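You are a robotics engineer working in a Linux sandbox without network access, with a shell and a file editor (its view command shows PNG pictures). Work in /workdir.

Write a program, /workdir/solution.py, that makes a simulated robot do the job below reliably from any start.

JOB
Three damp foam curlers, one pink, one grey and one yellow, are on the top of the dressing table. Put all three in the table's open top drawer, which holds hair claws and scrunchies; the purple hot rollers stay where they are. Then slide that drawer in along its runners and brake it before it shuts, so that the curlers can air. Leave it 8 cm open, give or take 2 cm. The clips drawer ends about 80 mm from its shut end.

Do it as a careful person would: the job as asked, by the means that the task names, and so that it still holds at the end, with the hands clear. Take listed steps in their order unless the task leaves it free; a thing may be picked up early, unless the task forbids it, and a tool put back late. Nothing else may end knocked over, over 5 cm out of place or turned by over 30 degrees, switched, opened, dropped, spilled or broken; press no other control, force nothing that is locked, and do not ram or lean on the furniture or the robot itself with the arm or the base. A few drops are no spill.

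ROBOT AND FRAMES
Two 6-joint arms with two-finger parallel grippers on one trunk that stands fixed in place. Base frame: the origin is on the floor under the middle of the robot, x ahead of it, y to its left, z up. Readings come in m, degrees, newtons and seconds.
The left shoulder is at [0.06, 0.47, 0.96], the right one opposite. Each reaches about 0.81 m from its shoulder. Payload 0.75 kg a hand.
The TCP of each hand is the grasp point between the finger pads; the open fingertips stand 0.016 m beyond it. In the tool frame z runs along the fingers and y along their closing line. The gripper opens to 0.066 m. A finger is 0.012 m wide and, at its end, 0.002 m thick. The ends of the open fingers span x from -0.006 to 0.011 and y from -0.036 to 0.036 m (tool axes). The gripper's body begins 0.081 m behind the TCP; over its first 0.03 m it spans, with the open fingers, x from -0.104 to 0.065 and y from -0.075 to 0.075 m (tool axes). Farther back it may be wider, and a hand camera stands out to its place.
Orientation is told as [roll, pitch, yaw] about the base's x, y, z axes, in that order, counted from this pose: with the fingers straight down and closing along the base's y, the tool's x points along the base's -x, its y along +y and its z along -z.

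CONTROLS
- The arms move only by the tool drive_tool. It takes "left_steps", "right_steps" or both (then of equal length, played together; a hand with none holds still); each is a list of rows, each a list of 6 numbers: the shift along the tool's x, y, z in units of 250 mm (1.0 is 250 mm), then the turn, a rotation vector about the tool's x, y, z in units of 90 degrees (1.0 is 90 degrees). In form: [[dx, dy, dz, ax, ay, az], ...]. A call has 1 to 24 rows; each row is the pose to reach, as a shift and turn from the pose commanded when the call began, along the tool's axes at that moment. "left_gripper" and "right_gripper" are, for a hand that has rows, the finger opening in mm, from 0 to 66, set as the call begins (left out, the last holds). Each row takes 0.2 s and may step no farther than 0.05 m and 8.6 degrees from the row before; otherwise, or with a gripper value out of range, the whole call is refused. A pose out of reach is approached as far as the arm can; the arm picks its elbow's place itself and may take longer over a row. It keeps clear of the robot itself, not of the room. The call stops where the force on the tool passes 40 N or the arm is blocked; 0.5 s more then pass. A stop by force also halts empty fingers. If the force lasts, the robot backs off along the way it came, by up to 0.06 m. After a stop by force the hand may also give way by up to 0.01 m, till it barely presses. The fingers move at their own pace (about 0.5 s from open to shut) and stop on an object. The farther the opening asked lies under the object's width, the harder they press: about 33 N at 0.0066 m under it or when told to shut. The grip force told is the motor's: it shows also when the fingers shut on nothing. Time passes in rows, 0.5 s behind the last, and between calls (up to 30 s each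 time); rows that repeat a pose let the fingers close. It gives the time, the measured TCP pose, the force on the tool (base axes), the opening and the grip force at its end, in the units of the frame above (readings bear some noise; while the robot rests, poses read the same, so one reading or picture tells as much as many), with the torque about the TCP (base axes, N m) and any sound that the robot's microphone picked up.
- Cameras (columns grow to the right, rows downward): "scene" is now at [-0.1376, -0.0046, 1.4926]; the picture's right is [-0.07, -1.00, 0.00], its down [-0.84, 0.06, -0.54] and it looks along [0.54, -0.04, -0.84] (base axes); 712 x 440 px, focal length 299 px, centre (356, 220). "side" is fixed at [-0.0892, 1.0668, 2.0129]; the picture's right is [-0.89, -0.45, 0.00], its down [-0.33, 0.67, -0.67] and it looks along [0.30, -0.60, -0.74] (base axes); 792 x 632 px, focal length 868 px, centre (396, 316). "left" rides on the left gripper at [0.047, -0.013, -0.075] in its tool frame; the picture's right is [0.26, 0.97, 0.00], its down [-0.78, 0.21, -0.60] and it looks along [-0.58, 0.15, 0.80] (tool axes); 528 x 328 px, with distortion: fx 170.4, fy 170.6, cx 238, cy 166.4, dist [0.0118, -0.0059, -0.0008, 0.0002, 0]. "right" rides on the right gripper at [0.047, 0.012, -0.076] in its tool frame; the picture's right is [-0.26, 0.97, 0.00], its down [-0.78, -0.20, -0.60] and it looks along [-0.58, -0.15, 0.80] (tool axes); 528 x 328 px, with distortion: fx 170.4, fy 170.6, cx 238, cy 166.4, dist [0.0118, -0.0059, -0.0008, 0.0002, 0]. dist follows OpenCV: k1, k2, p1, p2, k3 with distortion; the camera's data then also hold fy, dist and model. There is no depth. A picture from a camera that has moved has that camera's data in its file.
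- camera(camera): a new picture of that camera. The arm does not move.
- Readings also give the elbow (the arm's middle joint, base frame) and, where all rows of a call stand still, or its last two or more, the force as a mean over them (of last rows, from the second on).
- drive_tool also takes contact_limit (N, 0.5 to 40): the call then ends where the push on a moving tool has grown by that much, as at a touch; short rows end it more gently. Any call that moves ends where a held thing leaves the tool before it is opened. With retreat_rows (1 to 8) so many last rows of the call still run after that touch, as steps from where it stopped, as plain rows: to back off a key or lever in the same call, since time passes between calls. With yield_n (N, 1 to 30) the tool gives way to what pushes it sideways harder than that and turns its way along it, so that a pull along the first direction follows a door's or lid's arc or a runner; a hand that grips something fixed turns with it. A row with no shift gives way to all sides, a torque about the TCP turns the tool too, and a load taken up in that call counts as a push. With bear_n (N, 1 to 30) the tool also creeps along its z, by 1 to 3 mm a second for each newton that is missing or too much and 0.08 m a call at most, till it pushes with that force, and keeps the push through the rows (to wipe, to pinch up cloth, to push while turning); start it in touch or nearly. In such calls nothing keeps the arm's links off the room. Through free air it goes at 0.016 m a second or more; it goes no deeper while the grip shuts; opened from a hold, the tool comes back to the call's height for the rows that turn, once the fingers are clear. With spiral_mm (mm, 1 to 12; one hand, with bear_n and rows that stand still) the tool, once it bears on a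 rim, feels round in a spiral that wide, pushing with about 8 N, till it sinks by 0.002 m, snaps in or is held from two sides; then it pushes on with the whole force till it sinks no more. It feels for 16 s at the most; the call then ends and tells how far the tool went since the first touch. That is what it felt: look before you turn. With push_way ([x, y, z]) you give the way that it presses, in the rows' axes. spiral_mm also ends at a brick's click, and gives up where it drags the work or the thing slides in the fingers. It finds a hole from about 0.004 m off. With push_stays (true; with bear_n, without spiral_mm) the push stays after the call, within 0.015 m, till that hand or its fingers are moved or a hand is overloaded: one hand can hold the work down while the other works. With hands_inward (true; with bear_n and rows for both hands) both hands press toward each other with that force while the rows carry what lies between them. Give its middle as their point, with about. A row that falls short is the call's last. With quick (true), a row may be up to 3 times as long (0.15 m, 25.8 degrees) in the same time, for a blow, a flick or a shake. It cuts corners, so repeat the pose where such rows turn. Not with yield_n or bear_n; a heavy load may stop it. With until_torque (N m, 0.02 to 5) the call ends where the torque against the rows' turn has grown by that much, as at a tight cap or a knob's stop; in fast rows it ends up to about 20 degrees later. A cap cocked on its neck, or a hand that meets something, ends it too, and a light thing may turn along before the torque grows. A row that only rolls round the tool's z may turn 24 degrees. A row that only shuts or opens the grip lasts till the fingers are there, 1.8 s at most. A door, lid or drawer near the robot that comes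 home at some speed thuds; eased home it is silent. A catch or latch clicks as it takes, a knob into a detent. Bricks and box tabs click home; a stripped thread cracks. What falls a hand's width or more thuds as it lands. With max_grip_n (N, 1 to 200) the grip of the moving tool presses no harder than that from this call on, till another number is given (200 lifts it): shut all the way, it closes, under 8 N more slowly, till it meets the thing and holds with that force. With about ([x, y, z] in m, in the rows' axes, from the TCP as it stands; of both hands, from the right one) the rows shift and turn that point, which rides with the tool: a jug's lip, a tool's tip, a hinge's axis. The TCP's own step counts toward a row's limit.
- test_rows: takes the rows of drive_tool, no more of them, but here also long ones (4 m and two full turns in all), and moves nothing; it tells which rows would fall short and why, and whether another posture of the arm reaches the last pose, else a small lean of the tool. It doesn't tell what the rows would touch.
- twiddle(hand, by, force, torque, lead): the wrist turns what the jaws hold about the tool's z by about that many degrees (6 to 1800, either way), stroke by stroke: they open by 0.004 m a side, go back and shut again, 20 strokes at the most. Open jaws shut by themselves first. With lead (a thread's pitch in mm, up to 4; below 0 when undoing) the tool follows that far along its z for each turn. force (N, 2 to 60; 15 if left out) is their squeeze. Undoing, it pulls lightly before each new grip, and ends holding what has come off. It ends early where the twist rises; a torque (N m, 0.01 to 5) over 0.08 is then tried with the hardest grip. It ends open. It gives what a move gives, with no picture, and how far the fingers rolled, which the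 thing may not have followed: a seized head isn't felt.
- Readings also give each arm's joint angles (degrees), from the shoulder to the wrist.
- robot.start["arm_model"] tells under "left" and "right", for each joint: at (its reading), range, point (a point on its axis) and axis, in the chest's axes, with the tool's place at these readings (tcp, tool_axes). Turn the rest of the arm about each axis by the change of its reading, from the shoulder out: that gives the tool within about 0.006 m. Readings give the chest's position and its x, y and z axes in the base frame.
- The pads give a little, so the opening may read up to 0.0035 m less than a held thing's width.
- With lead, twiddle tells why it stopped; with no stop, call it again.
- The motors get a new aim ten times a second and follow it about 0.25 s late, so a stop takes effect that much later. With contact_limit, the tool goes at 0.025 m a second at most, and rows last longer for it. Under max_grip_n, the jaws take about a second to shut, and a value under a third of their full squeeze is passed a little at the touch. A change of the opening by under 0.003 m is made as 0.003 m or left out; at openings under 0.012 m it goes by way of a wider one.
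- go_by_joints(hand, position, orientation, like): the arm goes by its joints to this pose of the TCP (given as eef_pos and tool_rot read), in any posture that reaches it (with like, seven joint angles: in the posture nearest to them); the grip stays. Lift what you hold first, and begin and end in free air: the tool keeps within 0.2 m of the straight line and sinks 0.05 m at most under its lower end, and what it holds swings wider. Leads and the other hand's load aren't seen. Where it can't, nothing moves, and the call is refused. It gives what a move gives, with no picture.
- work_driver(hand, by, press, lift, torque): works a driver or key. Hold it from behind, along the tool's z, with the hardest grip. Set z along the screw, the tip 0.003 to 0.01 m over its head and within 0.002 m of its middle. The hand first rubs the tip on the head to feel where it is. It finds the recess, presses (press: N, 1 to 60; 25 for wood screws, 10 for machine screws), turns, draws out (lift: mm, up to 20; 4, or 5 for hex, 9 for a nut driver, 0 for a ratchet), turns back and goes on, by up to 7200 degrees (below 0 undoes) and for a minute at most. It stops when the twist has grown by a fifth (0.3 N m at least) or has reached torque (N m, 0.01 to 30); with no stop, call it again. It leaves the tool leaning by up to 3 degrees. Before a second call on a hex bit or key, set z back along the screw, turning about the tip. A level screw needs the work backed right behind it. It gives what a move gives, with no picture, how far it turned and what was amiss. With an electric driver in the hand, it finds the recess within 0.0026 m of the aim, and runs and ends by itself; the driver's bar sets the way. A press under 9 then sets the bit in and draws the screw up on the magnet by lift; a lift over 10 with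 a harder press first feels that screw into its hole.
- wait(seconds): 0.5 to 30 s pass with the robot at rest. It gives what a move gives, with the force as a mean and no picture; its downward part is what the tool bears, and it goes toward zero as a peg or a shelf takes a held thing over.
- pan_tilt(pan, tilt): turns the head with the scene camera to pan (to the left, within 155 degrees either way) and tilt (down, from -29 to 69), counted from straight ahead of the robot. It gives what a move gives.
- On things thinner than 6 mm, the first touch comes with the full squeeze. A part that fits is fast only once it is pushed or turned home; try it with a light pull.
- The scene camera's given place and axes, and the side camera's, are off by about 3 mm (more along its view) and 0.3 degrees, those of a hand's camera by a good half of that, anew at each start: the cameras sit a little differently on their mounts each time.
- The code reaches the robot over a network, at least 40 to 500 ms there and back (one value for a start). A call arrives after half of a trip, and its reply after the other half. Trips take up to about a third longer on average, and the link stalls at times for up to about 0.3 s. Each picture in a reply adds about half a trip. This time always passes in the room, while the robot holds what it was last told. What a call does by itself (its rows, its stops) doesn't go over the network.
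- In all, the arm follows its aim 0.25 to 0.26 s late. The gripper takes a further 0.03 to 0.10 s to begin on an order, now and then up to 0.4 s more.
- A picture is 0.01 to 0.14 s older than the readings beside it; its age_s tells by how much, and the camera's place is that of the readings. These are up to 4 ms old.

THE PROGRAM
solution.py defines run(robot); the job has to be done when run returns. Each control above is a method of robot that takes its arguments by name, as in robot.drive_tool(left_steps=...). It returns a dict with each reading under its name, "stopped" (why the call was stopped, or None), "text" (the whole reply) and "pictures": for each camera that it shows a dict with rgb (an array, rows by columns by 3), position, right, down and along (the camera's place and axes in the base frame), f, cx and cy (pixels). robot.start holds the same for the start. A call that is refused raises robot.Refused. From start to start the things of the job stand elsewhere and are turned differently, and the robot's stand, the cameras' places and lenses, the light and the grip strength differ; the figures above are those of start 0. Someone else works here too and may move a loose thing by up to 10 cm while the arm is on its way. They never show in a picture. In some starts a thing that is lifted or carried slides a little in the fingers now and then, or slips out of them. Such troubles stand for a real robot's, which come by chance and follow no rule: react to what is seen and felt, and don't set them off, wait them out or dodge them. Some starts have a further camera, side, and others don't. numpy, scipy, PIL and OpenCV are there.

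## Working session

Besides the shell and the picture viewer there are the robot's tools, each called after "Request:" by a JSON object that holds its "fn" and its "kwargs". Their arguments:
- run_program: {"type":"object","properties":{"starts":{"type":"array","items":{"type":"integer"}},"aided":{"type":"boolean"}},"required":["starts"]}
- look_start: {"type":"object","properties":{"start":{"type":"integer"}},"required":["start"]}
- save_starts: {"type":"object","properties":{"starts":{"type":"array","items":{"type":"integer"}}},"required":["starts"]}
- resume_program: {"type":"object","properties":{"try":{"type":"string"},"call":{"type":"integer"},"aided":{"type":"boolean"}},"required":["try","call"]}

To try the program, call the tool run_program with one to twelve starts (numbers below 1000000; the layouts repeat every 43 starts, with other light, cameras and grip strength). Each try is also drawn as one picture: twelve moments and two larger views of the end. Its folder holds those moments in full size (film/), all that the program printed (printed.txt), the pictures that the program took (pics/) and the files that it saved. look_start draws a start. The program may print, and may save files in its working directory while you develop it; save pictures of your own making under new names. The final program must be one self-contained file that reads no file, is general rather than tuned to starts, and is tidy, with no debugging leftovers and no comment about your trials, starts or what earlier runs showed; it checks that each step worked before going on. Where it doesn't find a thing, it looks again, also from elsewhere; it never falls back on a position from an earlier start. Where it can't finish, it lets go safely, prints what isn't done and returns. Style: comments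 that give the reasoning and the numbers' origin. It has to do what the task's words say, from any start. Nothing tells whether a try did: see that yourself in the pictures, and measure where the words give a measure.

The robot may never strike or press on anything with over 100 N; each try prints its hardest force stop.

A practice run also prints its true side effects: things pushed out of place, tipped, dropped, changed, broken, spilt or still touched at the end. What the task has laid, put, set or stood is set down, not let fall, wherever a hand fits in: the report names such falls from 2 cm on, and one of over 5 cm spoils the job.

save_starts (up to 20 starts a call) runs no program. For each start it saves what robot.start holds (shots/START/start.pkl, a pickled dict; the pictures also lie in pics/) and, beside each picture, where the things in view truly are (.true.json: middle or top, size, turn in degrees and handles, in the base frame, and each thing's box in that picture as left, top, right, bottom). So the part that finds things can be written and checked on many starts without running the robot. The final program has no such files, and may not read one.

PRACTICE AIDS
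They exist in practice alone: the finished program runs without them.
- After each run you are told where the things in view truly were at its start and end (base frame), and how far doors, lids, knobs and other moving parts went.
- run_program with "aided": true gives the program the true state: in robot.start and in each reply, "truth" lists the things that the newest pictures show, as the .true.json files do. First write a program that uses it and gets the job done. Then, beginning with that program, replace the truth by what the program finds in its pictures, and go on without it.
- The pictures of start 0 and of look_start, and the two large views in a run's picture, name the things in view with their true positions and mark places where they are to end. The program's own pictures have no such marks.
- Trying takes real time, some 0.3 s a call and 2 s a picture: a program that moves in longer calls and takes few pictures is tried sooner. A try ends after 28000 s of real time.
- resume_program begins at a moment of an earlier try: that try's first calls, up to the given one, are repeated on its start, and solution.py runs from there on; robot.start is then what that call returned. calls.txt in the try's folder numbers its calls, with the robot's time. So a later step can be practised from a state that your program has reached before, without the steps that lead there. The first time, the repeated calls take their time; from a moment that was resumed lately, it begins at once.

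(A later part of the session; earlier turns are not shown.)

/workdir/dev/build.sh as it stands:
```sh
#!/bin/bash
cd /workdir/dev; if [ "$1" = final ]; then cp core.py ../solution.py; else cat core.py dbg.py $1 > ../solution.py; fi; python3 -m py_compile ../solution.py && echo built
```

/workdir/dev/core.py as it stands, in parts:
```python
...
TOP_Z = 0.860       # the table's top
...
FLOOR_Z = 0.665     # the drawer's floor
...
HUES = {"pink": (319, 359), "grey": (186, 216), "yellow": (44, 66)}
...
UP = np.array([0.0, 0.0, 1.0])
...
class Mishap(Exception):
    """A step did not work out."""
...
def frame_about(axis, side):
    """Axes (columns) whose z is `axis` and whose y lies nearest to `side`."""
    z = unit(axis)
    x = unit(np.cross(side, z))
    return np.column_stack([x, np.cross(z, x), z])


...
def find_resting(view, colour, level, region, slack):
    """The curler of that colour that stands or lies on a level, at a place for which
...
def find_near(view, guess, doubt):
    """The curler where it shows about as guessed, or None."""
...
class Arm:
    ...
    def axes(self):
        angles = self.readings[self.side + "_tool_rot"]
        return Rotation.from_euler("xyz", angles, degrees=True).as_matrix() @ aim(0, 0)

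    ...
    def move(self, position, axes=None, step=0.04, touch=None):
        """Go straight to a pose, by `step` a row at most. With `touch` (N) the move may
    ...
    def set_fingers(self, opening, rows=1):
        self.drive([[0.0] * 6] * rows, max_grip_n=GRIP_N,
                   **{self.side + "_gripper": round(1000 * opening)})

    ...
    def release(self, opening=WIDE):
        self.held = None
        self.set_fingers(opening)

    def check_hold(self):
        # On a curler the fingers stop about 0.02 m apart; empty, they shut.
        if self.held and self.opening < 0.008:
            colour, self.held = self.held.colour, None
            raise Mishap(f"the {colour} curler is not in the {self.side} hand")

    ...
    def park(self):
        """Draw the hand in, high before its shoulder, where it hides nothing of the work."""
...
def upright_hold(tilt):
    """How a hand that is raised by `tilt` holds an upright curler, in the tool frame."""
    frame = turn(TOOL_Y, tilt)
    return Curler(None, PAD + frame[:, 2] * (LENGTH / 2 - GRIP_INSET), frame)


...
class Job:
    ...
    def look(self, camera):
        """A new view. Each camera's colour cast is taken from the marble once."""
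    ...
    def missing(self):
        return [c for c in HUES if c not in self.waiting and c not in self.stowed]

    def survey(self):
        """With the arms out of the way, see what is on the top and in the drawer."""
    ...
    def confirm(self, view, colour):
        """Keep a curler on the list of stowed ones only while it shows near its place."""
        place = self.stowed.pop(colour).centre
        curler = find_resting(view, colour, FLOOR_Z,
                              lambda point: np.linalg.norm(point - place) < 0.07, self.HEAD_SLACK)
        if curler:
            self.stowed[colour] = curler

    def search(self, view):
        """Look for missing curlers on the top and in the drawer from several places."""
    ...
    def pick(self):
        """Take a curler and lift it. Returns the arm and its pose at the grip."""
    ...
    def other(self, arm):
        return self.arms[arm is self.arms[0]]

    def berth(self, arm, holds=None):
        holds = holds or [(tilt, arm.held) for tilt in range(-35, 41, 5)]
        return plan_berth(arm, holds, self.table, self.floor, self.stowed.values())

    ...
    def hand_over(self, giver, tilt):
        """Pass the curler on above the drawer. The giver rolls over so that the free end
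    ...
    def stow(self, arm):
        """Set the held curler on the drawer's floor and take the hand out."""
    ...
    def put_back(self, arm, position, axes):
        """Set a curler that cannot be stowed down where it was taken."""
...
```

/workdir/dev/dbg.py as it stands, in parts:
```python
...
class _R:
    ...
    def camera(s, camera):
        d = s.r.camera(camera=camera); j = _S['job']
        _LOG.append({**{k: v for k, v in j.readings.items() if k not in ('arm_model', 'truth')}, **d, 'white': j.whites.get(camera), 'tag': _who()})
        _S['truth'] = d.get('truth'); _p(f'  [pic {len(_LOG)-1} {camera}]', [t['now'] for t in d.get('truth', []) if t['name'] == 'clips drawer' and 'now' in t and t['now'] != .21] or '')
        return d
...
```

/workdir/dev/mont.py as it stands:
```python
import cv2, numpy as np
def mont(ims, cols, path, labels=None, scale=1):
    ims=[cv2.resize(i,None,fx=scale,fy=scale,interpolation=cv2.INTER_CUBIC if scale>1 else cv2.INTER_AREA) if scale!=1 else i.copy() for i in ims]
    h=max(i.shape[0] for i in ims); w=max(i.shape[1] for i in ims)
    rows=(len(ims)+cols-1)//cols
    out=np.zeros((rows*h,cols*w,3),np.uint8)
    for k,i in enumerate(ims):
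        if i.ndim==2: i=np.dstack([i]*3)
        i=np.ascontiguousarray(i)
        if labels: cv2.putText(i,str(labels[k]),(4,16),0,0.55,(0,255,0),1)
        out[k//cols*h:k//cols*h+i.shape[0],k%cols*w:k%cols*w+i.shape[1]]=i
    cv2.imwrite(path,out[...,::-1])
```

View /workdir/runs/005_start0/film.png

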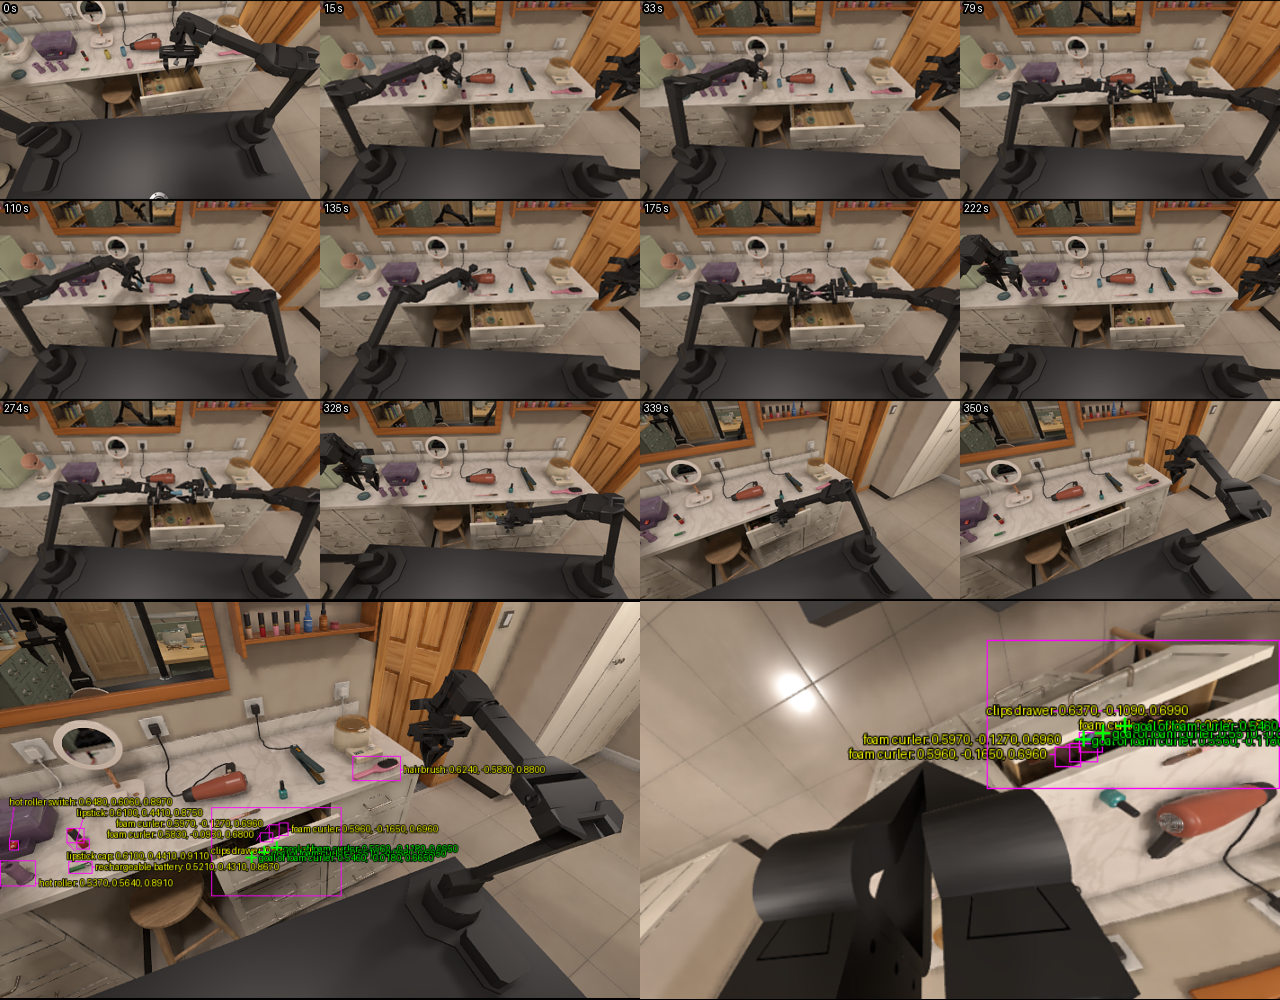

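```bash
cd /workdir/runs/005_start0; cut -c1-170 trace.txt | tail -n +191; cat printed.txt; ls; grep -n "" calls.txt | sed -n 130,150p | cut -c1-200
```

```text
  [pic 28 left] 
     find_near grey [158.5 290.9 889.5] tilt 2 m 0.98 tool [ 9.8 -0.7 14.9] [32.  -0.7] vs true [ 2.9 -3.1 -1.5] tilt 0 
244.2 l fingers (0,) 0.0203 0.0483 8.2 
246.0 l pick<fetch_one at [154 293 977] err [ 2.1 -0.   3.5] 0deg F [ 2  0 -7] op 0.0195 q [25 43 43  0 63  1] 
247.2 l pick<fetch_one at [ 130  308 1026] err [-5.7  0.7 -3.7] 1deg F [ 24 -11   3] op 0.0195 q [25 34 50  0 64  1] 
     plan_berth left [-71.8  40.5 722.3] tilt 35 room 0.9 
     plan_berth right [-70.1 -98.  714.8] tilt 10 room 13.0 
249.3 l bring_over_drawer<hand_over at [  24  179 1019] err [ 4.6 -2.  -2.8] 1deg F [10 -8  0] op 0.0195 q [41 31 58  0 55  0] 
252.1 l bring_over_drawer<hand_over at [ -89   81 1020] err [-13.3   0.4 -16.2] 2deg F [-16  15  -5] op 0.0195 q [ 45  34  58  35  55 -57] 
256.3 l hand_over<fetch_one at [-87  77 987] err [-2.1 11.3  4.8] 1deg F [11 -8 -2] op 0.0195 q [ 41  35  80  95  48 -22] 
260.1 l hand_over<fetch_one at [-90  79 991] err [-8.5  0.9  2.9] 1deg F [ 13 -10  -5] op 0.0195 q [41 34 82 96 47 66] 
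261.4 r fingers (0.066,) 0.0195 0.066 0.0 
264.7 r take_from<hand_over at [-122  -62 1053] err [ 0.8  9.6 -7.8] 2deg F [ 2 -1  5] op 0.066 q [ 16   0 117  83  57 -26] 
  [pic 29 right] 
     find_near grey [-88.2  75.6 988.2] tilt 78 m 0.94 tool [  7.2 -13.4 155.6] [10.6  8.4] vs true [  0.6  13.4 -14.8] tilt 103 
266.5 r take_from<hand_over at [-107  -23 1009] err [-2.7  0.6  3.2] 0deg F [1 0 5] op 0.066 q [ 21  11 117 100  59 -41] 
  [pic 30 right] 
     find_near grey [-95.2  74.9 991.9] tilt 76 m 0.97 tool [14.2  2.9 99.4] [ 9.6 -2. ] vs true [ -6.3  12.1 -11.1] tilt 103 
268.5 r settle<close_in at [-112   10  999] err [ 4.8 -7.2 -0.7] 1deg F [-12  -8   2] op 0.066 q [ 26  14 116 104  56 -42] 
269.6 r settle<close_in at [-108   12 1000] err [ 0.9 -4.8  2. ] 1deg F [-8 -6 -1] op 0.066 q [ 26  14 115 104  54 -42] 
  [pic 31 right] 
     find_near grey [-94.5  74.2 993.9] tilt 76 m 0.95 tool [ 3.1  6.6 62.8] [10.1 -1.3] vs true [-5.6 11.4 -9.1] tilt 103 
271.7 r settle<close_in at [ -93   58 1006] err [-0.4  8.1 -1.2] 1deg F [-12 -10   2] op 0.066 q [ 32  18 108 107  50 -41] 
272.8 r settle<close_in at [-91  59 995] err [-1.7 -1.6  1.9] 0deg F [-11  -6   2] op 0.066 q [ 32  19 108 108  50 -42] 
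  [pic 32 right] 
     find_near grey [-94.4  70.9 995.6] tilt 76 m 0.97 tool [ 5.4  2.  10.5] [11.2 -2. ] vs true [-5.1  8.2 -7.4] tilt 103 
274.4 r settle<close_in at [-91  57 995] err [-1.3 -3.1  4. ] 0deg F [ 7  6 -1] op 0.066 q [ 31  19 108 107  50 -42] 
275.5 r settle<close_in at [-92  55 991] err [-0.3 -7.3  2.1] 1deg F [12  9 -4] op 0.066 q [ 31  19 108 107  50 -41] 
276.6 r settle<close_in at [-93  54 998] err [-0.1 -1.4 -0.6] 0deg F [13  9 -4] op 0.066 q [ 31  19 108 107  50 -41] 
  [pic 33 right] 
     find_near grey [-94.5  71.5 995.5] tilt 76 m 0.97 tool [ 5.3  0.9 16.8] [10.3 -1.6] vs true [-5.2  8.7 -7.5] tilt 103 
282.0 r fingers (0,) 0.0203 0.027 7.8 
   SOUND heard: thud
284.6 l fingers (0.066,) 0.0655 0.006 0.1 stopped in row 1 (right hand): the held thing left the tool; the commanded pose is now the measured one
286.5 l take_from<hand_over at [-83 141 957] err [-10.9  -1.8   5.9] 1deg F [ 13 -10  -7] op 0.0655 q [35 31 94 99 53 56] 
290.4 l hand_over<fetch_one at [ -73  252 1054] err [ 1.1 -3.8 -4. ] 1deg F [14 -8 -3] op 0.0655 q [ 22  13 104  89  64 -25] 
294.2 l hand_over<fetch_one at [ -72  251 1045] err [ 5.2 -0.5  1.7] 0deg F [ 8 -3 -3] op 0.0655 q [ 29  12  87  44  62 -75] 
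298.3 l park<survey at [-163  639 1132] err [ 5.2  2.8 -2.8] 3deg F [-3  0 -9] op 0.0655 q [ -9 -22  98   2 102 -10] 
302.3 r park<survey at [-261 -357 1123] err [0.4 1.2 6.4] 2deg F [ 0  0 -9] op 0.0 q [ -7 -20  98   1 102  -7] 
  [pic 34 scene] 
     find_table (array([ 523. , -116.8]), 5.9, 0.2107) 
     find_resting pink 0.86 None 
     find_resting grey 0.86 None 
     find_resting yellow [-49.3 -11.5 695.9] tilt 0 m 0.76 
     find_resting pink 0.86 None 
     find_resting pink 0.665 None 
     find_resting grey 0.86 None 
     find_resting grey 0.665 None 
307.4 r search<survey at [ -98  -21 1022] err [ 5.7 -6.7 -3.8] 2deg F [-12 -11  -4] op 0.0 q [41 15 77 -1 72  0] 
  [pic 35 right] 
     find_resting pink 0.86 None 
     find_resting pink [-36.  -57.3 683.6] tilt 7 m 0.95 tool [ 56.5 -56.1 336.8] [10.  -3.7] 
     find_resting grey 0.86 None 
     find_resting grey [-43.3  13.1 650.3] tilt 90 m 0.92 tool [ 30.6   6.4 376.2] [-75.  -27.3] 
312.0 r park<search at [-255 -356 1119] err [-5.   2.5 10.6] 2deg F [  0   0 -10] op 0.0 q [ -7 -19  98   1 101  -8] 
313.1 r fingers (0,) 0.0655 0.0 6.4 
316.8 r slide_drawer<do at [-230   -6  933] err [-4.  -6.7 -1.9] 2deg F [ -6 -13   0] op 0.0 q [ 63   6 110 -22  55  69] 
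318.2 r settle<slide_drawer at [-228    5  867] err [-6.5  5.6 -2.7] 1deg F [1 4 5] op 0.0 q [ 63  13 114 -25  43  74] 
319.3 r settle<slide_drawer at [-231    1  862] err [-1.6  1.4  1.5] 0deg F [0 4 5] op 0.0 q [ 63  13 115 -25  42  74] 
321.5 r settle<slide_drawer at [-235    0  812] err [ 1.1 -0.8 -1.7] 0deg F [2 4 6] op 0.0 q [ 63  19 118 -29  34  81] 
  [pic 36 scene] 
     find_opening 0.2107 
324.5 r slide_drawer<do at [-212   -1  806] err [13.2 -1.8 -0.2] 2deg F [-20 -18   6] op 0.0 q [ 60  22 114 -27  35  74] 
  [pic 37 scene] 
     find_opening 0.2107 
327.6 r slide_drawer<do at [-180    0  805] err [ 4.3 -0.9  3.9] 1deg F [-18 -13   6] op 0.0 q [ 56  25 109 -26  36  70] 
  [pic 38 scene] [0.1777]
     find_opening None 
  [pic 39 scene] [0.1777]
     find_opening 0.1782 
332.8 r slide_drawer<do at [-149    0  806] err [ 5.7 -0.8  3.1] 1deg F [-18 -11   1] op 0.0 q [ 53  27 104 -24  36  65] 
  [pic 40 scene] [0.1472]
     find_opening 0.1477 
335.9 r slide_drawer<do at [-115    0  808] err [1.7 0.5 2. ] 1deg F [-26 -19  -1] op 0.0 q [ 49  30  98 -21  38  59] 
  [pic 41 scene] [0.1134]
     find_opening 0.1132 
338.2 r slide_drawer<do at [-97   1 811] err [ 0.9  1.6 -1.1] 0deg F [-28 -19  -2] op 0.0 q [ 48  32  94 -20  39  56] 
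  [pic 42 scene] [0.0951]
     find_opening 0.0947 
340.2 r slide_drawer<do at [-88   1 811] err [-0.2  1.6 -0.8] 0deg F [-28 -18   0] op 0.0 q [ 47  33  93 -20  40  56] 
  [pic 43 scene] [0.0867]
     find_opening 0.0862 
342.2 r slide_drawer<do at [-83   1 811] err [-0.5  1.6 -0.7] 0deg F [-27 -17   0] op 0.0 q [ 47  34  91 -20  40  55] 
  [pic 44 scene] [0.0815]
     find_opening 0.0807 
344.4 r slide_drawer<do at [-111   -4  808] err [-14.7  -6.2   8.5] 2deg F [12 13 -5] op 0.0 q [ 49  30  98 -24  37  62] 
346.0 r park<slide_drawer at [-116   -7  925] err [ 6.3 -3.4  2.4] 0deg F [ 0 -1 -8] op 0.0 q [ 49  18  93 -18  54  54] 
349.7 r park<slide_drawer at [-262 -361 1126] err [ 0.8 -3.   3.1] 2deg F [ -3   1 -10] op 0.0 q [ -9 -21  98   2 102  -9] 
  [pic 45 scene] [0.0815]
     find_opening 0.0797 
Looking again: the pink curler is not before the left hand.
Looking again: the grey curler is not in the right hand.
Done: the curlers are in the drawer, 80 mm open.
calls.txt
film
film.png
log.pkl
pics
printed.txt
solution.py
trace.txt
130:130 261.4 s drive_tool
131:131 264.7 s drive_tool
132:132 265.1 s camera
133:133 266.5 s drive_tool
134:134 266.8 s camera
135:135 268.5 s drive_tool
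136:136 269.6 s drive_tool
137:137 269.9 s camera
138:138 271.7 s drive_tool
139:139 272.8 s drive_tool
140:140 273.1 s camera
141:141 274.4 s drive_tool
142:142 275.5 s drive_tool
143:143 276.6 s drive_tool
144:144 276.9 s camera
145:145 282.0 s drive_tool
146:146 284.6 s drive_tool
147:147 286.5 s drive_tool
148:148 290.4 s drive_tool
149:149 294.2 s drive_tool
150:150 298.3 s drive_tool
```

```bash
cd /workdir/dev; cat > x1.py <<'E'

def run(robot):
    Z=[[0.]*6]
    def show(tag,r):
        d=robot.camera(camera='right'); robot.camera(camera='left')
        T=[t for t in d['truth'] if t['name']=='foam curler' and t['centre'][2]>0.9]
        print(tag,r['t'],r['left_opening'],r['left_grip_force'],r['right_opening'],r['right_grip_force'],r['stopped'],[(t['centre'],t['size'],t['tilt']) for t in T])
    show('0',robot.wait(seconds=0.5))
    for o in (23,27,31,35,42,66):
        show(o,robot.drive_tool(left_steps=Z*3,left_gripper=o))
E
./build.sh x1.py
```

```text
built
```

Request:
{"fn": "resume_program", "kwargs": {"try": "005_start0", "call": 145, "aided": true}}

```text
start 0: the program ran to its end; ended at 304 s after 21 calls; force stops 0; side effects: curler is still touched; picture: runs/006_start0/film.png
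truly, at the start (base frame, m): foam curler middle [0.529, 0.144, 0.891], turned 130.0 degrees; clips drawer top [0.577, -0.116, 0.665], turned -84.0 degrees; foam curler middle [0.624, 0.297, 0.891], turned 101.0 degrees; foam curler middle [0.648, 0.192, 0.891], turned -91.0 degrees; clips drawer middle [0.509, -0.123, 0.699], slid to 0.21 (shut 0.0, open 0.385); hot roller middle [0.522, 0.703, 0.891], turned -84.0 degrees; powder compact lid middle [0.499, 0.831, 0.875], turned to -0.0 degrees (shut 0.0, open 125.0); hot roller middle [0.53, 0.633, 0.891], turned -84.0 degrees; powder compact middle [0.499, 0.831, 0.866], turned -70.0 degrees; hot roller middle [0.537, 0.564, 0.891], turned -84.0 degrees; makeup brush middle [0.557, -0.009, 0.866], turned -84.0 degrees; steamer key middle [0.632, 0.884, 0.922], slid to -0.0 (shut 0.0, open 0.002); nail polish cap middle [0.606, -0.183, 0.902], turned -84.0 degrees; hot roller switch middle [0.648, 0.606, 0.897], turned to -8.0 degrees (shut -8.0, open 8.0); nail polish bottle middle [0.606, -0.183, 0.879], turned -84.0 degrees; rechargeable battery middle [0.521, 0.431, 0.867], turned -84.0 degrees
truly, at the end (base frame, m): foam curler middle [0.468, -0.178, 0.696], turned -158.0 degrees; clips drawer top [0.577, -0.116, 0.665], turned -84.0 degrees; foam curler middle [0.457, -0.121, 0.696], turned -115.0 degrees; foam curler middle [0.42, -0.068, 1.01], turned -7.0 degrees; clips drawer middle [0.509, -0.123, 0.699], slid to 0.21 (shut 0.0, open 0.385); makeup brush middle [0.557, -0.009, 0.866], turned -84.0 degrees; nail polish cap middle [0.606, -0.183, 0.902], turned -84.0 degrees; nail polish bottle middle [0.606, -0.183, 0.879], turned -84.0 degrees; hair dryer middle [0.765, 0.033, 0.885], turned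 85.0 degrees; scrunchie middle [0.385, -0.061, 0.675], turned -86.0 degrees; hair claw jaw middle [0.408, 0.03, 0.68], turned to -0.0 degrees (shut 0.0, open 42.0); hair claw middle [0.426, 0.033, 0.688], turned -82.0 degrees; scrunchie middle [0.485, -0.051, 0.675], turned -88.0 degrees; hair claw middle [0.368, 0.026, 0.688], turned -88.0 degrees; hair claw jaw middle [0.473, 0.037, 0.68], turned to -0.0 degrees (shut 0.0, open 42.0); hair claw jaw middle [0.349, 0.025, 0.68], turned to -0.0 degrees (shut 0.0, open 42.0)
truly, parts that move: clips drawer slides from 0 (shut) to 385 (open) mm: 210 at the start, 210 to 210 on the way, 210 at the end; powder compact lid turns from 0 (shut) to 125 (open) degrees: -0 at the start, -0 to -0 on the way, -0 at the end; steamer key slides from 0 (shut) to 2 (open) mm: -0 at the start, -0 to -0 on the way, -0 at the end; hot roller switch turns from -8 (shut) to 8 (open) degrees: -8 at the start, -8 to -8 on the way, -8 at the end; hair dryer switch slides from 0 (shut) to 16 (open) mm: -0 at the start, -0 to -0 on the way, -0 at the end; mirror light key slides from 0 (shut) to 2 (open) mm: -0 at the start, -0 to -0 on the way, -0 at the end; battery cover turns from 0 (shut) to 100 (open) degrees: -0 at the start, -0 to -0 on the way, -0 at the end; hair claw jaw turns from 0 (shut) to 42 (open) degrees: -0 at the start, -0 to -0 on the way, -0 at the end
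0 283.3 0.0203 10.8 0.027 7.6 None [([0.427, -0.064, 1.004], [0.033, 0.033, 0.062], 102)]
23 287.9 0.024 5.4 0.019 8.1 None [([0.422, -0.068, 1.011], [0.033, 0.033, 0.062], 96)]
27 290.4 0.0275 1.2 0.018 8.4 None [([0.422, -0.068, 1.01], [0.033, 0.033, 0.062], 96)]
31 294.3 0.0307 0.2 0.0175 7.7 None [([0.421, -0.068, 1.01], [0.033, 0.033, 0.062], 98)]
35 296.8 0.0348 0.0 0.0175 7.9 None [([0.42, -0.068, 1.01], [0.033, 0.033, 0.062], 98)]
42 300.4 0.0418 0.1 0.0175 7.8 None [([0.42, -0.068, 1.01], [0.033, 0.033, 0.062], 98)]
66 303.2 0.0658 0.0 0.0175 7.8 None [([0.42, -0.068, 1.01], [0.033, 0.033, 0.062], 98)]
```

```bash
cd /workdir/dev; ls ../runs/006_start0/pics | grep png; python3 -c "
from mont import *; import glob
f=sorted(glob.glob('../runs/006_start0/pics/*.png')); f=[x for x in f if 'left' in x or 'right' in x][-14:]
f=f[:4]+f[-2:]
mont([cv2.imread(x)[...,::-1] for x in f],2,'v/a.png',[x[-14:] for x in f])"
```

```text
179_right.png
180_left.png
182_right.png
183_left.png
185_right.png
186_left.png
188_right.png
189_left.png
192_right.png
193_left.png
195_right.png
196_left.png
198_right.png
199_left.png
```

View /workdir/dev/v/a.png

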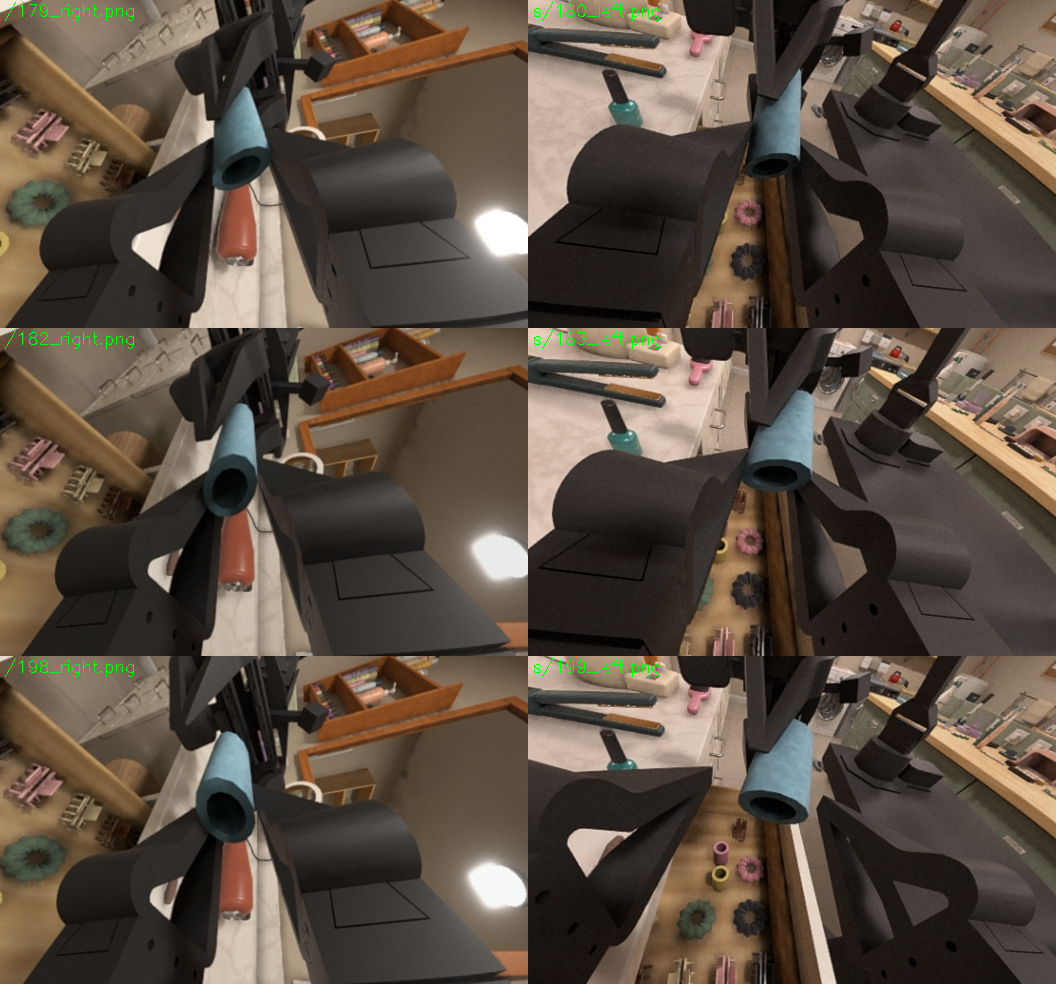

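```bash
cd /workdir/dev; cat > ed.py <<'E'
class Ed:
    def __init__(s,f='core.py'): s.f=f; s.s=open(f).read()
    def rep(s,a,b):
        assert s.s.count(a)==1,(s.s.count(a),a); s.s=s.s.replace(a,b)
    def span(s,a,b,new):
        assert s.s.count(a)==1,(s.s.count(a),a); i=s.s.index(a); j=s.s.index(b,i); s.s=s.s[:i]+new+s.s[j:]
    def save(s): open(s.f,'w').write(s.s)
E
python3 - <<'E'
from ed import Ed
e=Ed()
e.span("        # The pads are 0.017 m wide, the fingers","        if np.any(miss > 2 * tolerance)",'''        # Across the curler, the pads are 0.012 m wide. Along the closing line the fingers
        # have 0.009 m or more to spare. Along the curler, a grip 0.005 m off still holds.
        tolerance = np.array([0.0035, 0.005, 0.005])
        # A joint that reverses sticks for up to 0.02 m, so a miss that one nudge does
        # not cure gets a new run-up.
        for back in (0.05, 0.02, 0, 0, 0.04, 0.015, 0, 0):
            arm.move(point_on(curler, axes) - back * axes[:, 2], axes, step=0.02)
            seen = find_near(self.look(arm.side), curler, doubt)
            if seen is None or np.linalg.norm(seen.centre - curler.centre) > 0.025:
                raise Mishap(f"the {curler.colour} curler is not before the {arm.side} hand")
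            curler = seen
            miss = point_on(curler, axes) - arm.position
            miss = abs(miss @ frame_about(curler.axis, axes[:, 1]))
            if np.all(miss < tolerance):
                break
''')
e.rep('''        away = giver.position - 0.07 * giver.load().axis
        giver.release()
''','''        away = giver.position - 0.07 * giver.load().axis
        # As the giver eases, the foam flattens the other way, and the taker's fingers
        # need a moment to follow it. The giver steadies the curler till they have.
        for _ in range(3):
            giver.set_fingers(giver.opening + 0.0035, rows=4)
            if taker.opening < giver.opening - 0.004:
                break
        taker.check_hold()
        giver.release()
''')
e.rep('''    def load(self):''','''    def still_holds(self):
        """Shut the fingers anew and tell whether there is a curler between them."""
        if self.held:
            self.set_fingers(0, rows=4)
            if self.opening < EMPTY:
                self.held = None
        return self.held is not None

    def load(self):''')
e.rep('''        # On a curler the fingers stop about 0.02 m apart; empty, they shut.
        if self.held and self.opening < 0.008:''','''        if self.held and self.opening < EMPTY:''')
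e.rep("GRIP_INSET = 0.015 ","EMPTY = 0.008       # on a curler the fingers stop about 0.02 m apart, never this close\nGRIP_INSET = 0.017 ")
e.span("    def fetch_one(self):","    # ---- the drawer",'''    def deliver(self, arm):
        """Stow the held curler, by the other hand if only that one reaches free floor."""
        own = self.berth(arm)
        if own is None or own.room < 0.008:
            holds = [(tilt, upright_hold(tilt)) for tilt in (10, 15, 20, 25)]
            passed = self.berth(self.other(arm), holds)
            if passed and (own is None or passed.room > own.room):
                arm = self.hand_over(arm, passed.tilt)
        self.stow(arm)

    def fetch_one(self):
        picker, origin = self.pick()
        try:
            self.deliver(picker)
        except Mishap as mishap:
            holder = next((arm for arm in self.arms if arm.still_holds()), None)
            if holder is None:
                raise
            print(f"Trying another way: {mishap}.")
            self.other(holder).park()
            if holder is picker and self.berth(holder) is None:
                self.put_back(picker, *origin)
            else:
                self.stow(holder)

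    def stow_curlers(self):
        """Three rounds do it; the others are for curlers that were moved or have slipped."""
        for _ in range(9):
            self.survey()
            if not self.waiting:
                return
            try:
                self.fetch_one()
            except Mishap as mishap:
                if any(arm.still_holds() for arm in self.arms):
                    raise
                print(f"Looking again: {mishap}.")
        self.survey()

''')
e.span("        for colour in HUES:\n            if colour in self.stowed:","        self.top = top_clutter",'''        for colour in self.missing():
            if curler := find_resting(view, colour, TOP_Z, self.on_top, self.HEAD_SLACK):
                self.waiting[colour] = curler
''')
e.span("    def confirm(self","    def search(self","")
e.rep('''                self.stowed[colour] = arm.load()
                arm.release(0.048)  # wider open, the gripper would fill the drawer's mouth
                arm.move(arm.position + 0.07 * UP, axes, step=0.012)
                arm.move(above, axes)
''','''                place = (curler := arm.load()).centre
                self.stowed[colour] = curler
                arm.release(0.048)  # wider open, the gripper would fill the drawer's mouth
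                arm.move(arm.position + 0.07 * UP, axes, step=0.012)
                arm.move(above, axes)
                # It was felt in the fingers down to the floor; see how it came to rest.
                self.stowed[colour] = find_resting(
                    self.look(arm.side), colour, FLOOR_Z,
                    lambda point: np.linalg.norm(point - place) < 0.06, self.HAND_SLACK) or curler
''')
e.rep("step=0.007, touch=5)","step=0.007, touch=8)")
e.save()
E
./build.sh
```

```text
built
```

Request:
{"fn": "run_program", "kwargs": {"starts": [1,3,14,21], "aided": true}}

```text
start 1: the program ran to its end; ended at 162 s after 103 calls; force stops 0; side effects: none; picture: runs/007_start1/film.png
truly, at the start (base frame, m): foam curler middle [0.788, 0.313, 0.891], turned 134.0 degrees; clips drawer top [0.587, 0.032, 0.665], turned -95.0 degrees; foam curler middle [0.631, 0.391, 0.891], turned -4.0 degrees; foam curler middle [0.669, 0.455, 0.891], turned -90.0 degrees; clips drawer middle [0.519, 0.038, 0.699], slid to 0.21 (shut 0.0, open 0.385); hairbrush middle [0.543, -0.436, 0.88], turned -92.0 degrees; wax warmer dial middle [0.644, -0.493, 0.904], turned to 0.0 degrees (shut 0.0, open 180.0); wax warmer lid middle [0.763, -0.476, 0.975], turned to -0.0 degrees (shut 0.0, open 105.0); wax warmer middle [0.729, -0.473, 0.912], turned -95.0 degrees; straightener jaw middle [0.68, -0.207, 0.905], turned to 10.0 degrees (shut 0.0, open 10.0); polish drawer middle [0.687, -0.439, 0.699], slid to 0.0 (shut 0.0, open 0.385)
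truly, at the end (base frame, m): foam curler middle [0.788, 0.313, 0.891], turned 134.0 degrees; clips drawer top [0.587, 0.032, 0.665], turned -95.0 degrees; foam curler middle [0.521, -0.063, 0.68], turned -101.0 degrees; foam curler middle [0.669, 0.455, 0.891], turned -90.0 degrees; clips drawer middle [0.519, 0.038, 0.699], slid to 0.2101 (shut 0.0, open 0.385); hairbrush middle [0.543, -0.436, 0.88], turned -92.0 degrees; wax warmer dial middle [0.644, -0.493, 0.904], turned to 0.0 degrees (shut 0.0, open 180.0); rechargeable battery middle [0.637, 0.579, 0.867], turned -95.0 degrees
truly, parts that move: clips drawer slides from 0 (shut) to 385 (open) mm: 210 at the start, 210 to 210.1 on the way, 210.1 at the end; wax warmer dial turns from 0 (shut) to 180 (open) degrees: 0 at the start, 0 to 0 on the way, 0 at the end; wax warmer lid turns from 0 (shut) to 105 (open) degrees: -0 at the start, -0 to -0 on the way, -0 at the end; straightener jaw turns from 0 (shut) to 10 (open) degrees: 10 at the start, 10 to 10 on the way, 10 at the end; polish drawer slides from 0 (shut) to 385 (open) mm: 0 at the start, 0 to 0 on the way, 0 at the end; battery cover turns from 0 (shut) to 100 (open) degrees: -0 at the start, -0 to -0 on the way, -0 at the end; mirror light key slides from 0 (shut) to 2 (open) mm: -0 at the start, -0 to -0 on the way, -0 at the end; makeup mirror head turns from 0 (shut) to 40 (open) degrees: 0 at the start, 0 to 0 on the way, 0 at the end
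Trying another way: the hand does not get down into the drawer.
Giving up: the hand does not get down into the drawer.
Not done: the pink curler is not seen in the drawer; the grey curler is not seen in the drawer; the yellow curler is not seen in the drawer; the drawer does not stand 8 cm open.

start 3: the program ran to its end; ended at 310 s after 169 calls; force stops 0; side effects: none; picture: runs/007_start3/film.png
truly, at the start (base frame, m): foam curler middle [0.559, 0.237, 0.891], turned -116.0 degrees; clips drawer top [0.545, -0.188, 0.665], turned -90.0 degrees; foam curler middle [0.527, 0.154, 0.891], turned 81.0 degrees; foam curler middle [0.684, 0.156, 0.891], turned -91.0 degrees; clips drawer middle [0.477, -0.188, 0.699], slid to 0.21 (shut 0.0, open 0.385); hot roller middle [0.574, 0.632, 0.891], turned -90.0 degrees; powder compact lid middle [0.563, 0.762, 0.875], turned to -0.0 degrees (shut 0.0, open 125.0); powder compact middle [0.563, 0.762, 0.866], turned -76.0 degrees; nail polish cap middle [0.566, -0.258, 0.902], turned -90.0 degrees; makeup brush middle [0.536, -0.079, 0.866], turned -90.0 degrees; hot roller middle [0.574, 0.562, 0.891], turned -90.0 degrees; nail polish bottle middle [0.566, -0.258, 0.879], turned -90.0 degrees; hot roller middle [0.574, 0.492, 0.891], turned -90.0 degrees; steamer key middle [0.701, 0.801, 0.922], slid to -0.0 (shut 0.0, open 0.002); scrunchie middle [0.36, -0.114, 0.675], turned -92.0 degrees; scrunchie middle [0.358, -0.216, 0.675], turned -86.0 degrees
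truly, at the end (base frame, m): foam curler middle [0.542, -0.168, 0.696], turned 89.0 degrees; foam curler middle [0.539, -0.225, 0.696], turned -100.0 degrees; foam curler middle [0.541, -0.281, 0.696], turned 68.0 degrees; clips drawer middle [0.603, -0.188, 0.699], slid to 0.0838 (shut 0.0, open 0.385); hot roller middle [0.574, 0.492, 0.891], turned -90.0 degrees; hot roller middle [0.574, 0.562, 0.891], turned -90.0 degrees; rechargeable battery middle [0.545, 0.362, 0.867], turned -90.0 degrees; hot roller middle [0.574, 0.632, 0.891], turned -90.0 degrees; hairbrush middle [0.543, -0.658, 0.88], turned -87.0 degrees; lipstick cap middle [0.635, 0.362, 0.911], turned -90.0 degrees; nail polish cap middle [0.566, -0.258, 0.902], turned -90.0 degrees; straightener jaw middle [0.659, -0.417, 0.905], turned to 10.0 degrees (shut 0.0, open 10.0); lipstick middle [0.635, 0.362, 0.875], turned -90.0 degrees; nail polish bottle middle [0.566, -0.258, 0.879], turned -90.0 degrees
truly, parts that move: clips drawer slides from 0 (shut) to 385 (open) mm: 210 at the start, 83.8 to 210 on the way, 83.8 at the end; powder compact lid turns from 0 (shut) to 125 (open) degrees: -0 at the start, -0 to -0 on the way, -0 at the end; steamer key slides from 0 (shut) to 2 (open) mm: -0 at the start, -0 to -0 on the way, -0 at the end; hair claw jaw turns from 0 (shut) to 42 (open) degrees: -0 at the start, -0 to -0 on the way, -0 at the end; straightener jaw turns from 0 (shut) to 10 (open) degrees: 10 at the start, 10 to 10 on the way, 10 at the end; battery cover turns from 0 (shut) to 100 (open) degrees: -0 at the start, -0 to -0 on the way, -0 at the end; mirror light key slides from 0 (shut) to 2 (open) mm: -0 at the start, -0 to -0 on the way, -0 at the end; hot roller switch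 turns from -8 (shut) to 8 (open) degrees: -8 at the start, -8 to -8 on the way, -8 at the end
Done: the curlers are in the drawer, 81 mm open.

start 14: the program ran to its end; ended at 132 s after 87 calls; force stops 0; side effects: none; picture: runs/007_start14/film.png
truly, at the start (base frame, m): foam curler middle [0.732, 0.324, 0.891], turned -69.0 degrees; clips drawer top [0.636, -0.029, 0.665], turned -86.0 degrees; foam curler middle [0.628, 0.266, 0.891], turned 174.0 degrees; foam curler middle [0.663, 0.329, 0.891], turned -92.0 degrees; clips drawer middle [0.568, -0.034, 0.699], slid to 0.21 (shut 0.0, open 0.385); nail polish cap middle [0.662, -0.097, 0.902], turned -86.0 degrees; makeup brush middle [0.62, 0.079, 0.866], turned -86.0 degrees; nail polish bottle middle [0.662, -0.097, 0.879], turned -86.0 degrees; scrunchie middle [0.451, -0.069, 0.675], turned -83.0 degrees; scrunchie middle [0.446, 0.033, 0.675], turned -88.0 degrees; hair claw jaw middle [0.414, 0.121, 0.68], turned to -0.0 degrees (shut 0.0, open 42.0)
truly, at the end (base frame, m): foam curler middle [0.732, 0.324, 0.891], turned -69.0 degrees; clips drawer top [0.636, -0.029, 0.665], turned -86.0 degrees; foam curler middle [0.571, -0.007, 0.68], turned 96.0 degrees; foam curler middle [0.663, 0.329, 0.891], turned -92.0 degrees; clips drawer middle [0.568, -0.034, 0.699], slid to 0.21 (shut 0.0, open 0.385); rechargeable battery middle [0.601, 0.52, 0.867], turned -86.0 degrees; hot roller middle [0.622, 0.652, 0.891], turned -86.0 degrees; hairbrush middle [0.664, -0.498, 0.88], turned -83.0 degrees; lipstick cap middle [0.691, 0.526, 0.911], turned -86.0 degrees
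truly, parts that move: clips drawer slides from 0 (shut) to 385 (open) mm: 210 at the start, 210 to 210 on the way, 210 at the end; hair claw jaw turns from 0 (shut) to 42 (open) degrees: -0 at the start, -0 to -0 on the way, -0 at the end; hair dryer switch slides from 0 (shut) to 16 (open) mm: -0 at the start, -0 to -0 on the way, -0 at the end; mirror light key slides from 0 (shut) to 2 (open) mm: -0 at the start, -0 to -0 on the way, -0 at the end; battery cover turns from 0 (shut) to 100 (open) degrees: -0 at the start, -0 to -0 on the way, -0 at the end; hair claw jaw turns from 0 (shut) to 42 (open) degrees: -0 at the start, -0 to -0 on the way, -0 at the end; hair claw jaw turns from 0 (shut) to 42 (open) degrees: -0 at the start, -0 to -0 on the way, -0 at the end; hair claw jaw turns from 0 (shut) to 42 (open) degrees: -0 at the start, -0 to -0 on the way, -0 at the end
Trying another way: the hand does not get down into the drawer.
Giving up: the hand does not get down into the drawer.
Not done: the pink curler is not seen in the drawer; the grey curler is not seen in the drawer; the yellow curler is not seen in the drawer; the drawer does not stand 8 cm open.

start 21: the program ran to its end; ended at 201 s after 118 calls; force stops 0; side effects: none; picture: runs/007_start21/film.png
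truly, at the start (base frame, m): foam curler middle [0.533, 0.342, 0.891], turned -26.0 degrees; clips drawer top [0.619, 0.167, 0.665], turned -52.0 degrees; foam curler middle [0.414, 0.486, 0.891], turned 130.0 degrees; foam curler middle [0.578, 0.552, 0.891], turned 30.0 degrees; clips drawer middle [0.565, 0.125, 0.699], slid to 0.21 (shut 0.0, open 0.385); lipstick cap middle [0.352, 0.656, 0.911], turned -52.0 degrees; rechargeable battery middle [0.281, 0.6, 0.867], turned -52.0 degrees; lipstick middle [0.352, 0.656, 0.875], turned -52.0 degrees; makeup brush middle [0.545, 0.247, 0.866], turned -52.0 degrees; makeup mirror head middle [0.59, 0.728, 1.06], turned to 0.0 degrees (shut 0.0, open 40.0); battery cover middle [0.531, 0.682, 0.894], turned to -0.0 degrees (shut 0.0, open 100.0); hot roller middle [0.224, 0.721, 0.891], turned -52.0 degrees; mirror light key middle [0.577, 0.644, 0.878], slid to -0.0 (shut 0.0, open 0.002); hair dryer middle [0.699, 0.393, 0.885], turned 117.0 degrees; lighted makeup mirror middle [0.565, 0.708, 0.945], turned -52.0 degrees; hair dryer switch middle [0.73, 0.348, 0.911], slid to -0.0 (shut 0.0, open 0.016)
truly, at the end (base frame, m): foam curler middle [0.606, 0.167, 0.696], turned -48.0 degrees; foam curler middle [0.64, 0.125, 0.696], turned 75.0 degrees; foam curler middle [0.561, 0.169, 0.68], turned -25.0 degrees; clips drawer middle [0.651, 0.192, 0.699], slid to 0.1008 (shut 0.0, open 0.385); lipstick cap middle [0.352, 0.656, 0.911], turned -52.0 degrees; rechargeable battery middle [0.281, 0.6, 0.867], turned -52.0 degrees; lipstick middle [0.352, 0.656, 0.875], turned -52.0 degrees; hot roller middle [0.224, 0.721, 0.891], turned -52.0 degrees; makeup mirror head middle [0.59, 0.728, 1.06], turned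 to 0.0 degrees (shut 0.0, open 40.0); battery cover middle [0.531, 0.682, 0.894], turned to -0.0 degrees (shut 0.0, open 100.0); hot roller middle [0.181, 0.777, 0.891], turned -52.0 degrees; hot roller switch middle [0.296, 0.816, 0.897], turned to -8.0 degrees (shut -8.0, open 8.0); mirror light key middle [0.577, 0.644, 0.878], slid to -0.0 (shut 0.0, open 0.002); lighted makeup mirror middle [0.565, 0.708, 0.945], turned -52.0 degrees; hot roller lid middle [0.338, 0.899, 0.955], turned to -0.0 degrees (shut 0.0, open 105.0); hot roller middle [0.138, 0.832, 0.891], turned -52.0 degrees
truly, parts that move: clips drawer slides from 0 (shut) to 385 (open) mm: 210 at the start, 100.8 to 210 on the way, 100.8 at the end; makeup mirror head turns from 0 (shut) to 40 (open) degrees: 0 at the start, 0 to 0 on the way, 0 at the end; battery cover turns from 0 (shut) to 100 (open) degrees: -0 at the start, -0 to -0 on the way, -0 at the end; mirror light key slides from 0 (shut) to 2 (open) mm: -0 at the start, -0 to -0 on the way, -0 at the end; hair dryer switch slides from 0 (shut) to 16 (open) mm: -0 at the start, -0 to -0 on the way, -0 at the end; hot roller switch turns from -8 (shut) to 8 (open) degrees: -8 at the start, -8 to -8 on the way, -8 at the end; hot roller lid turns from 0 (shut) to 105 (open) degrees: -0 at the start, -0 to -0 on the way, -0 at the end; hair claw jaw turns from 0 (shut) to 42 (open) degrees: -0 at the start, -0 to -0 on the way, -0 at the end
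Giving up: the drawer's front does not show.
Not done: the drawer does not stand 8 cm open.
```

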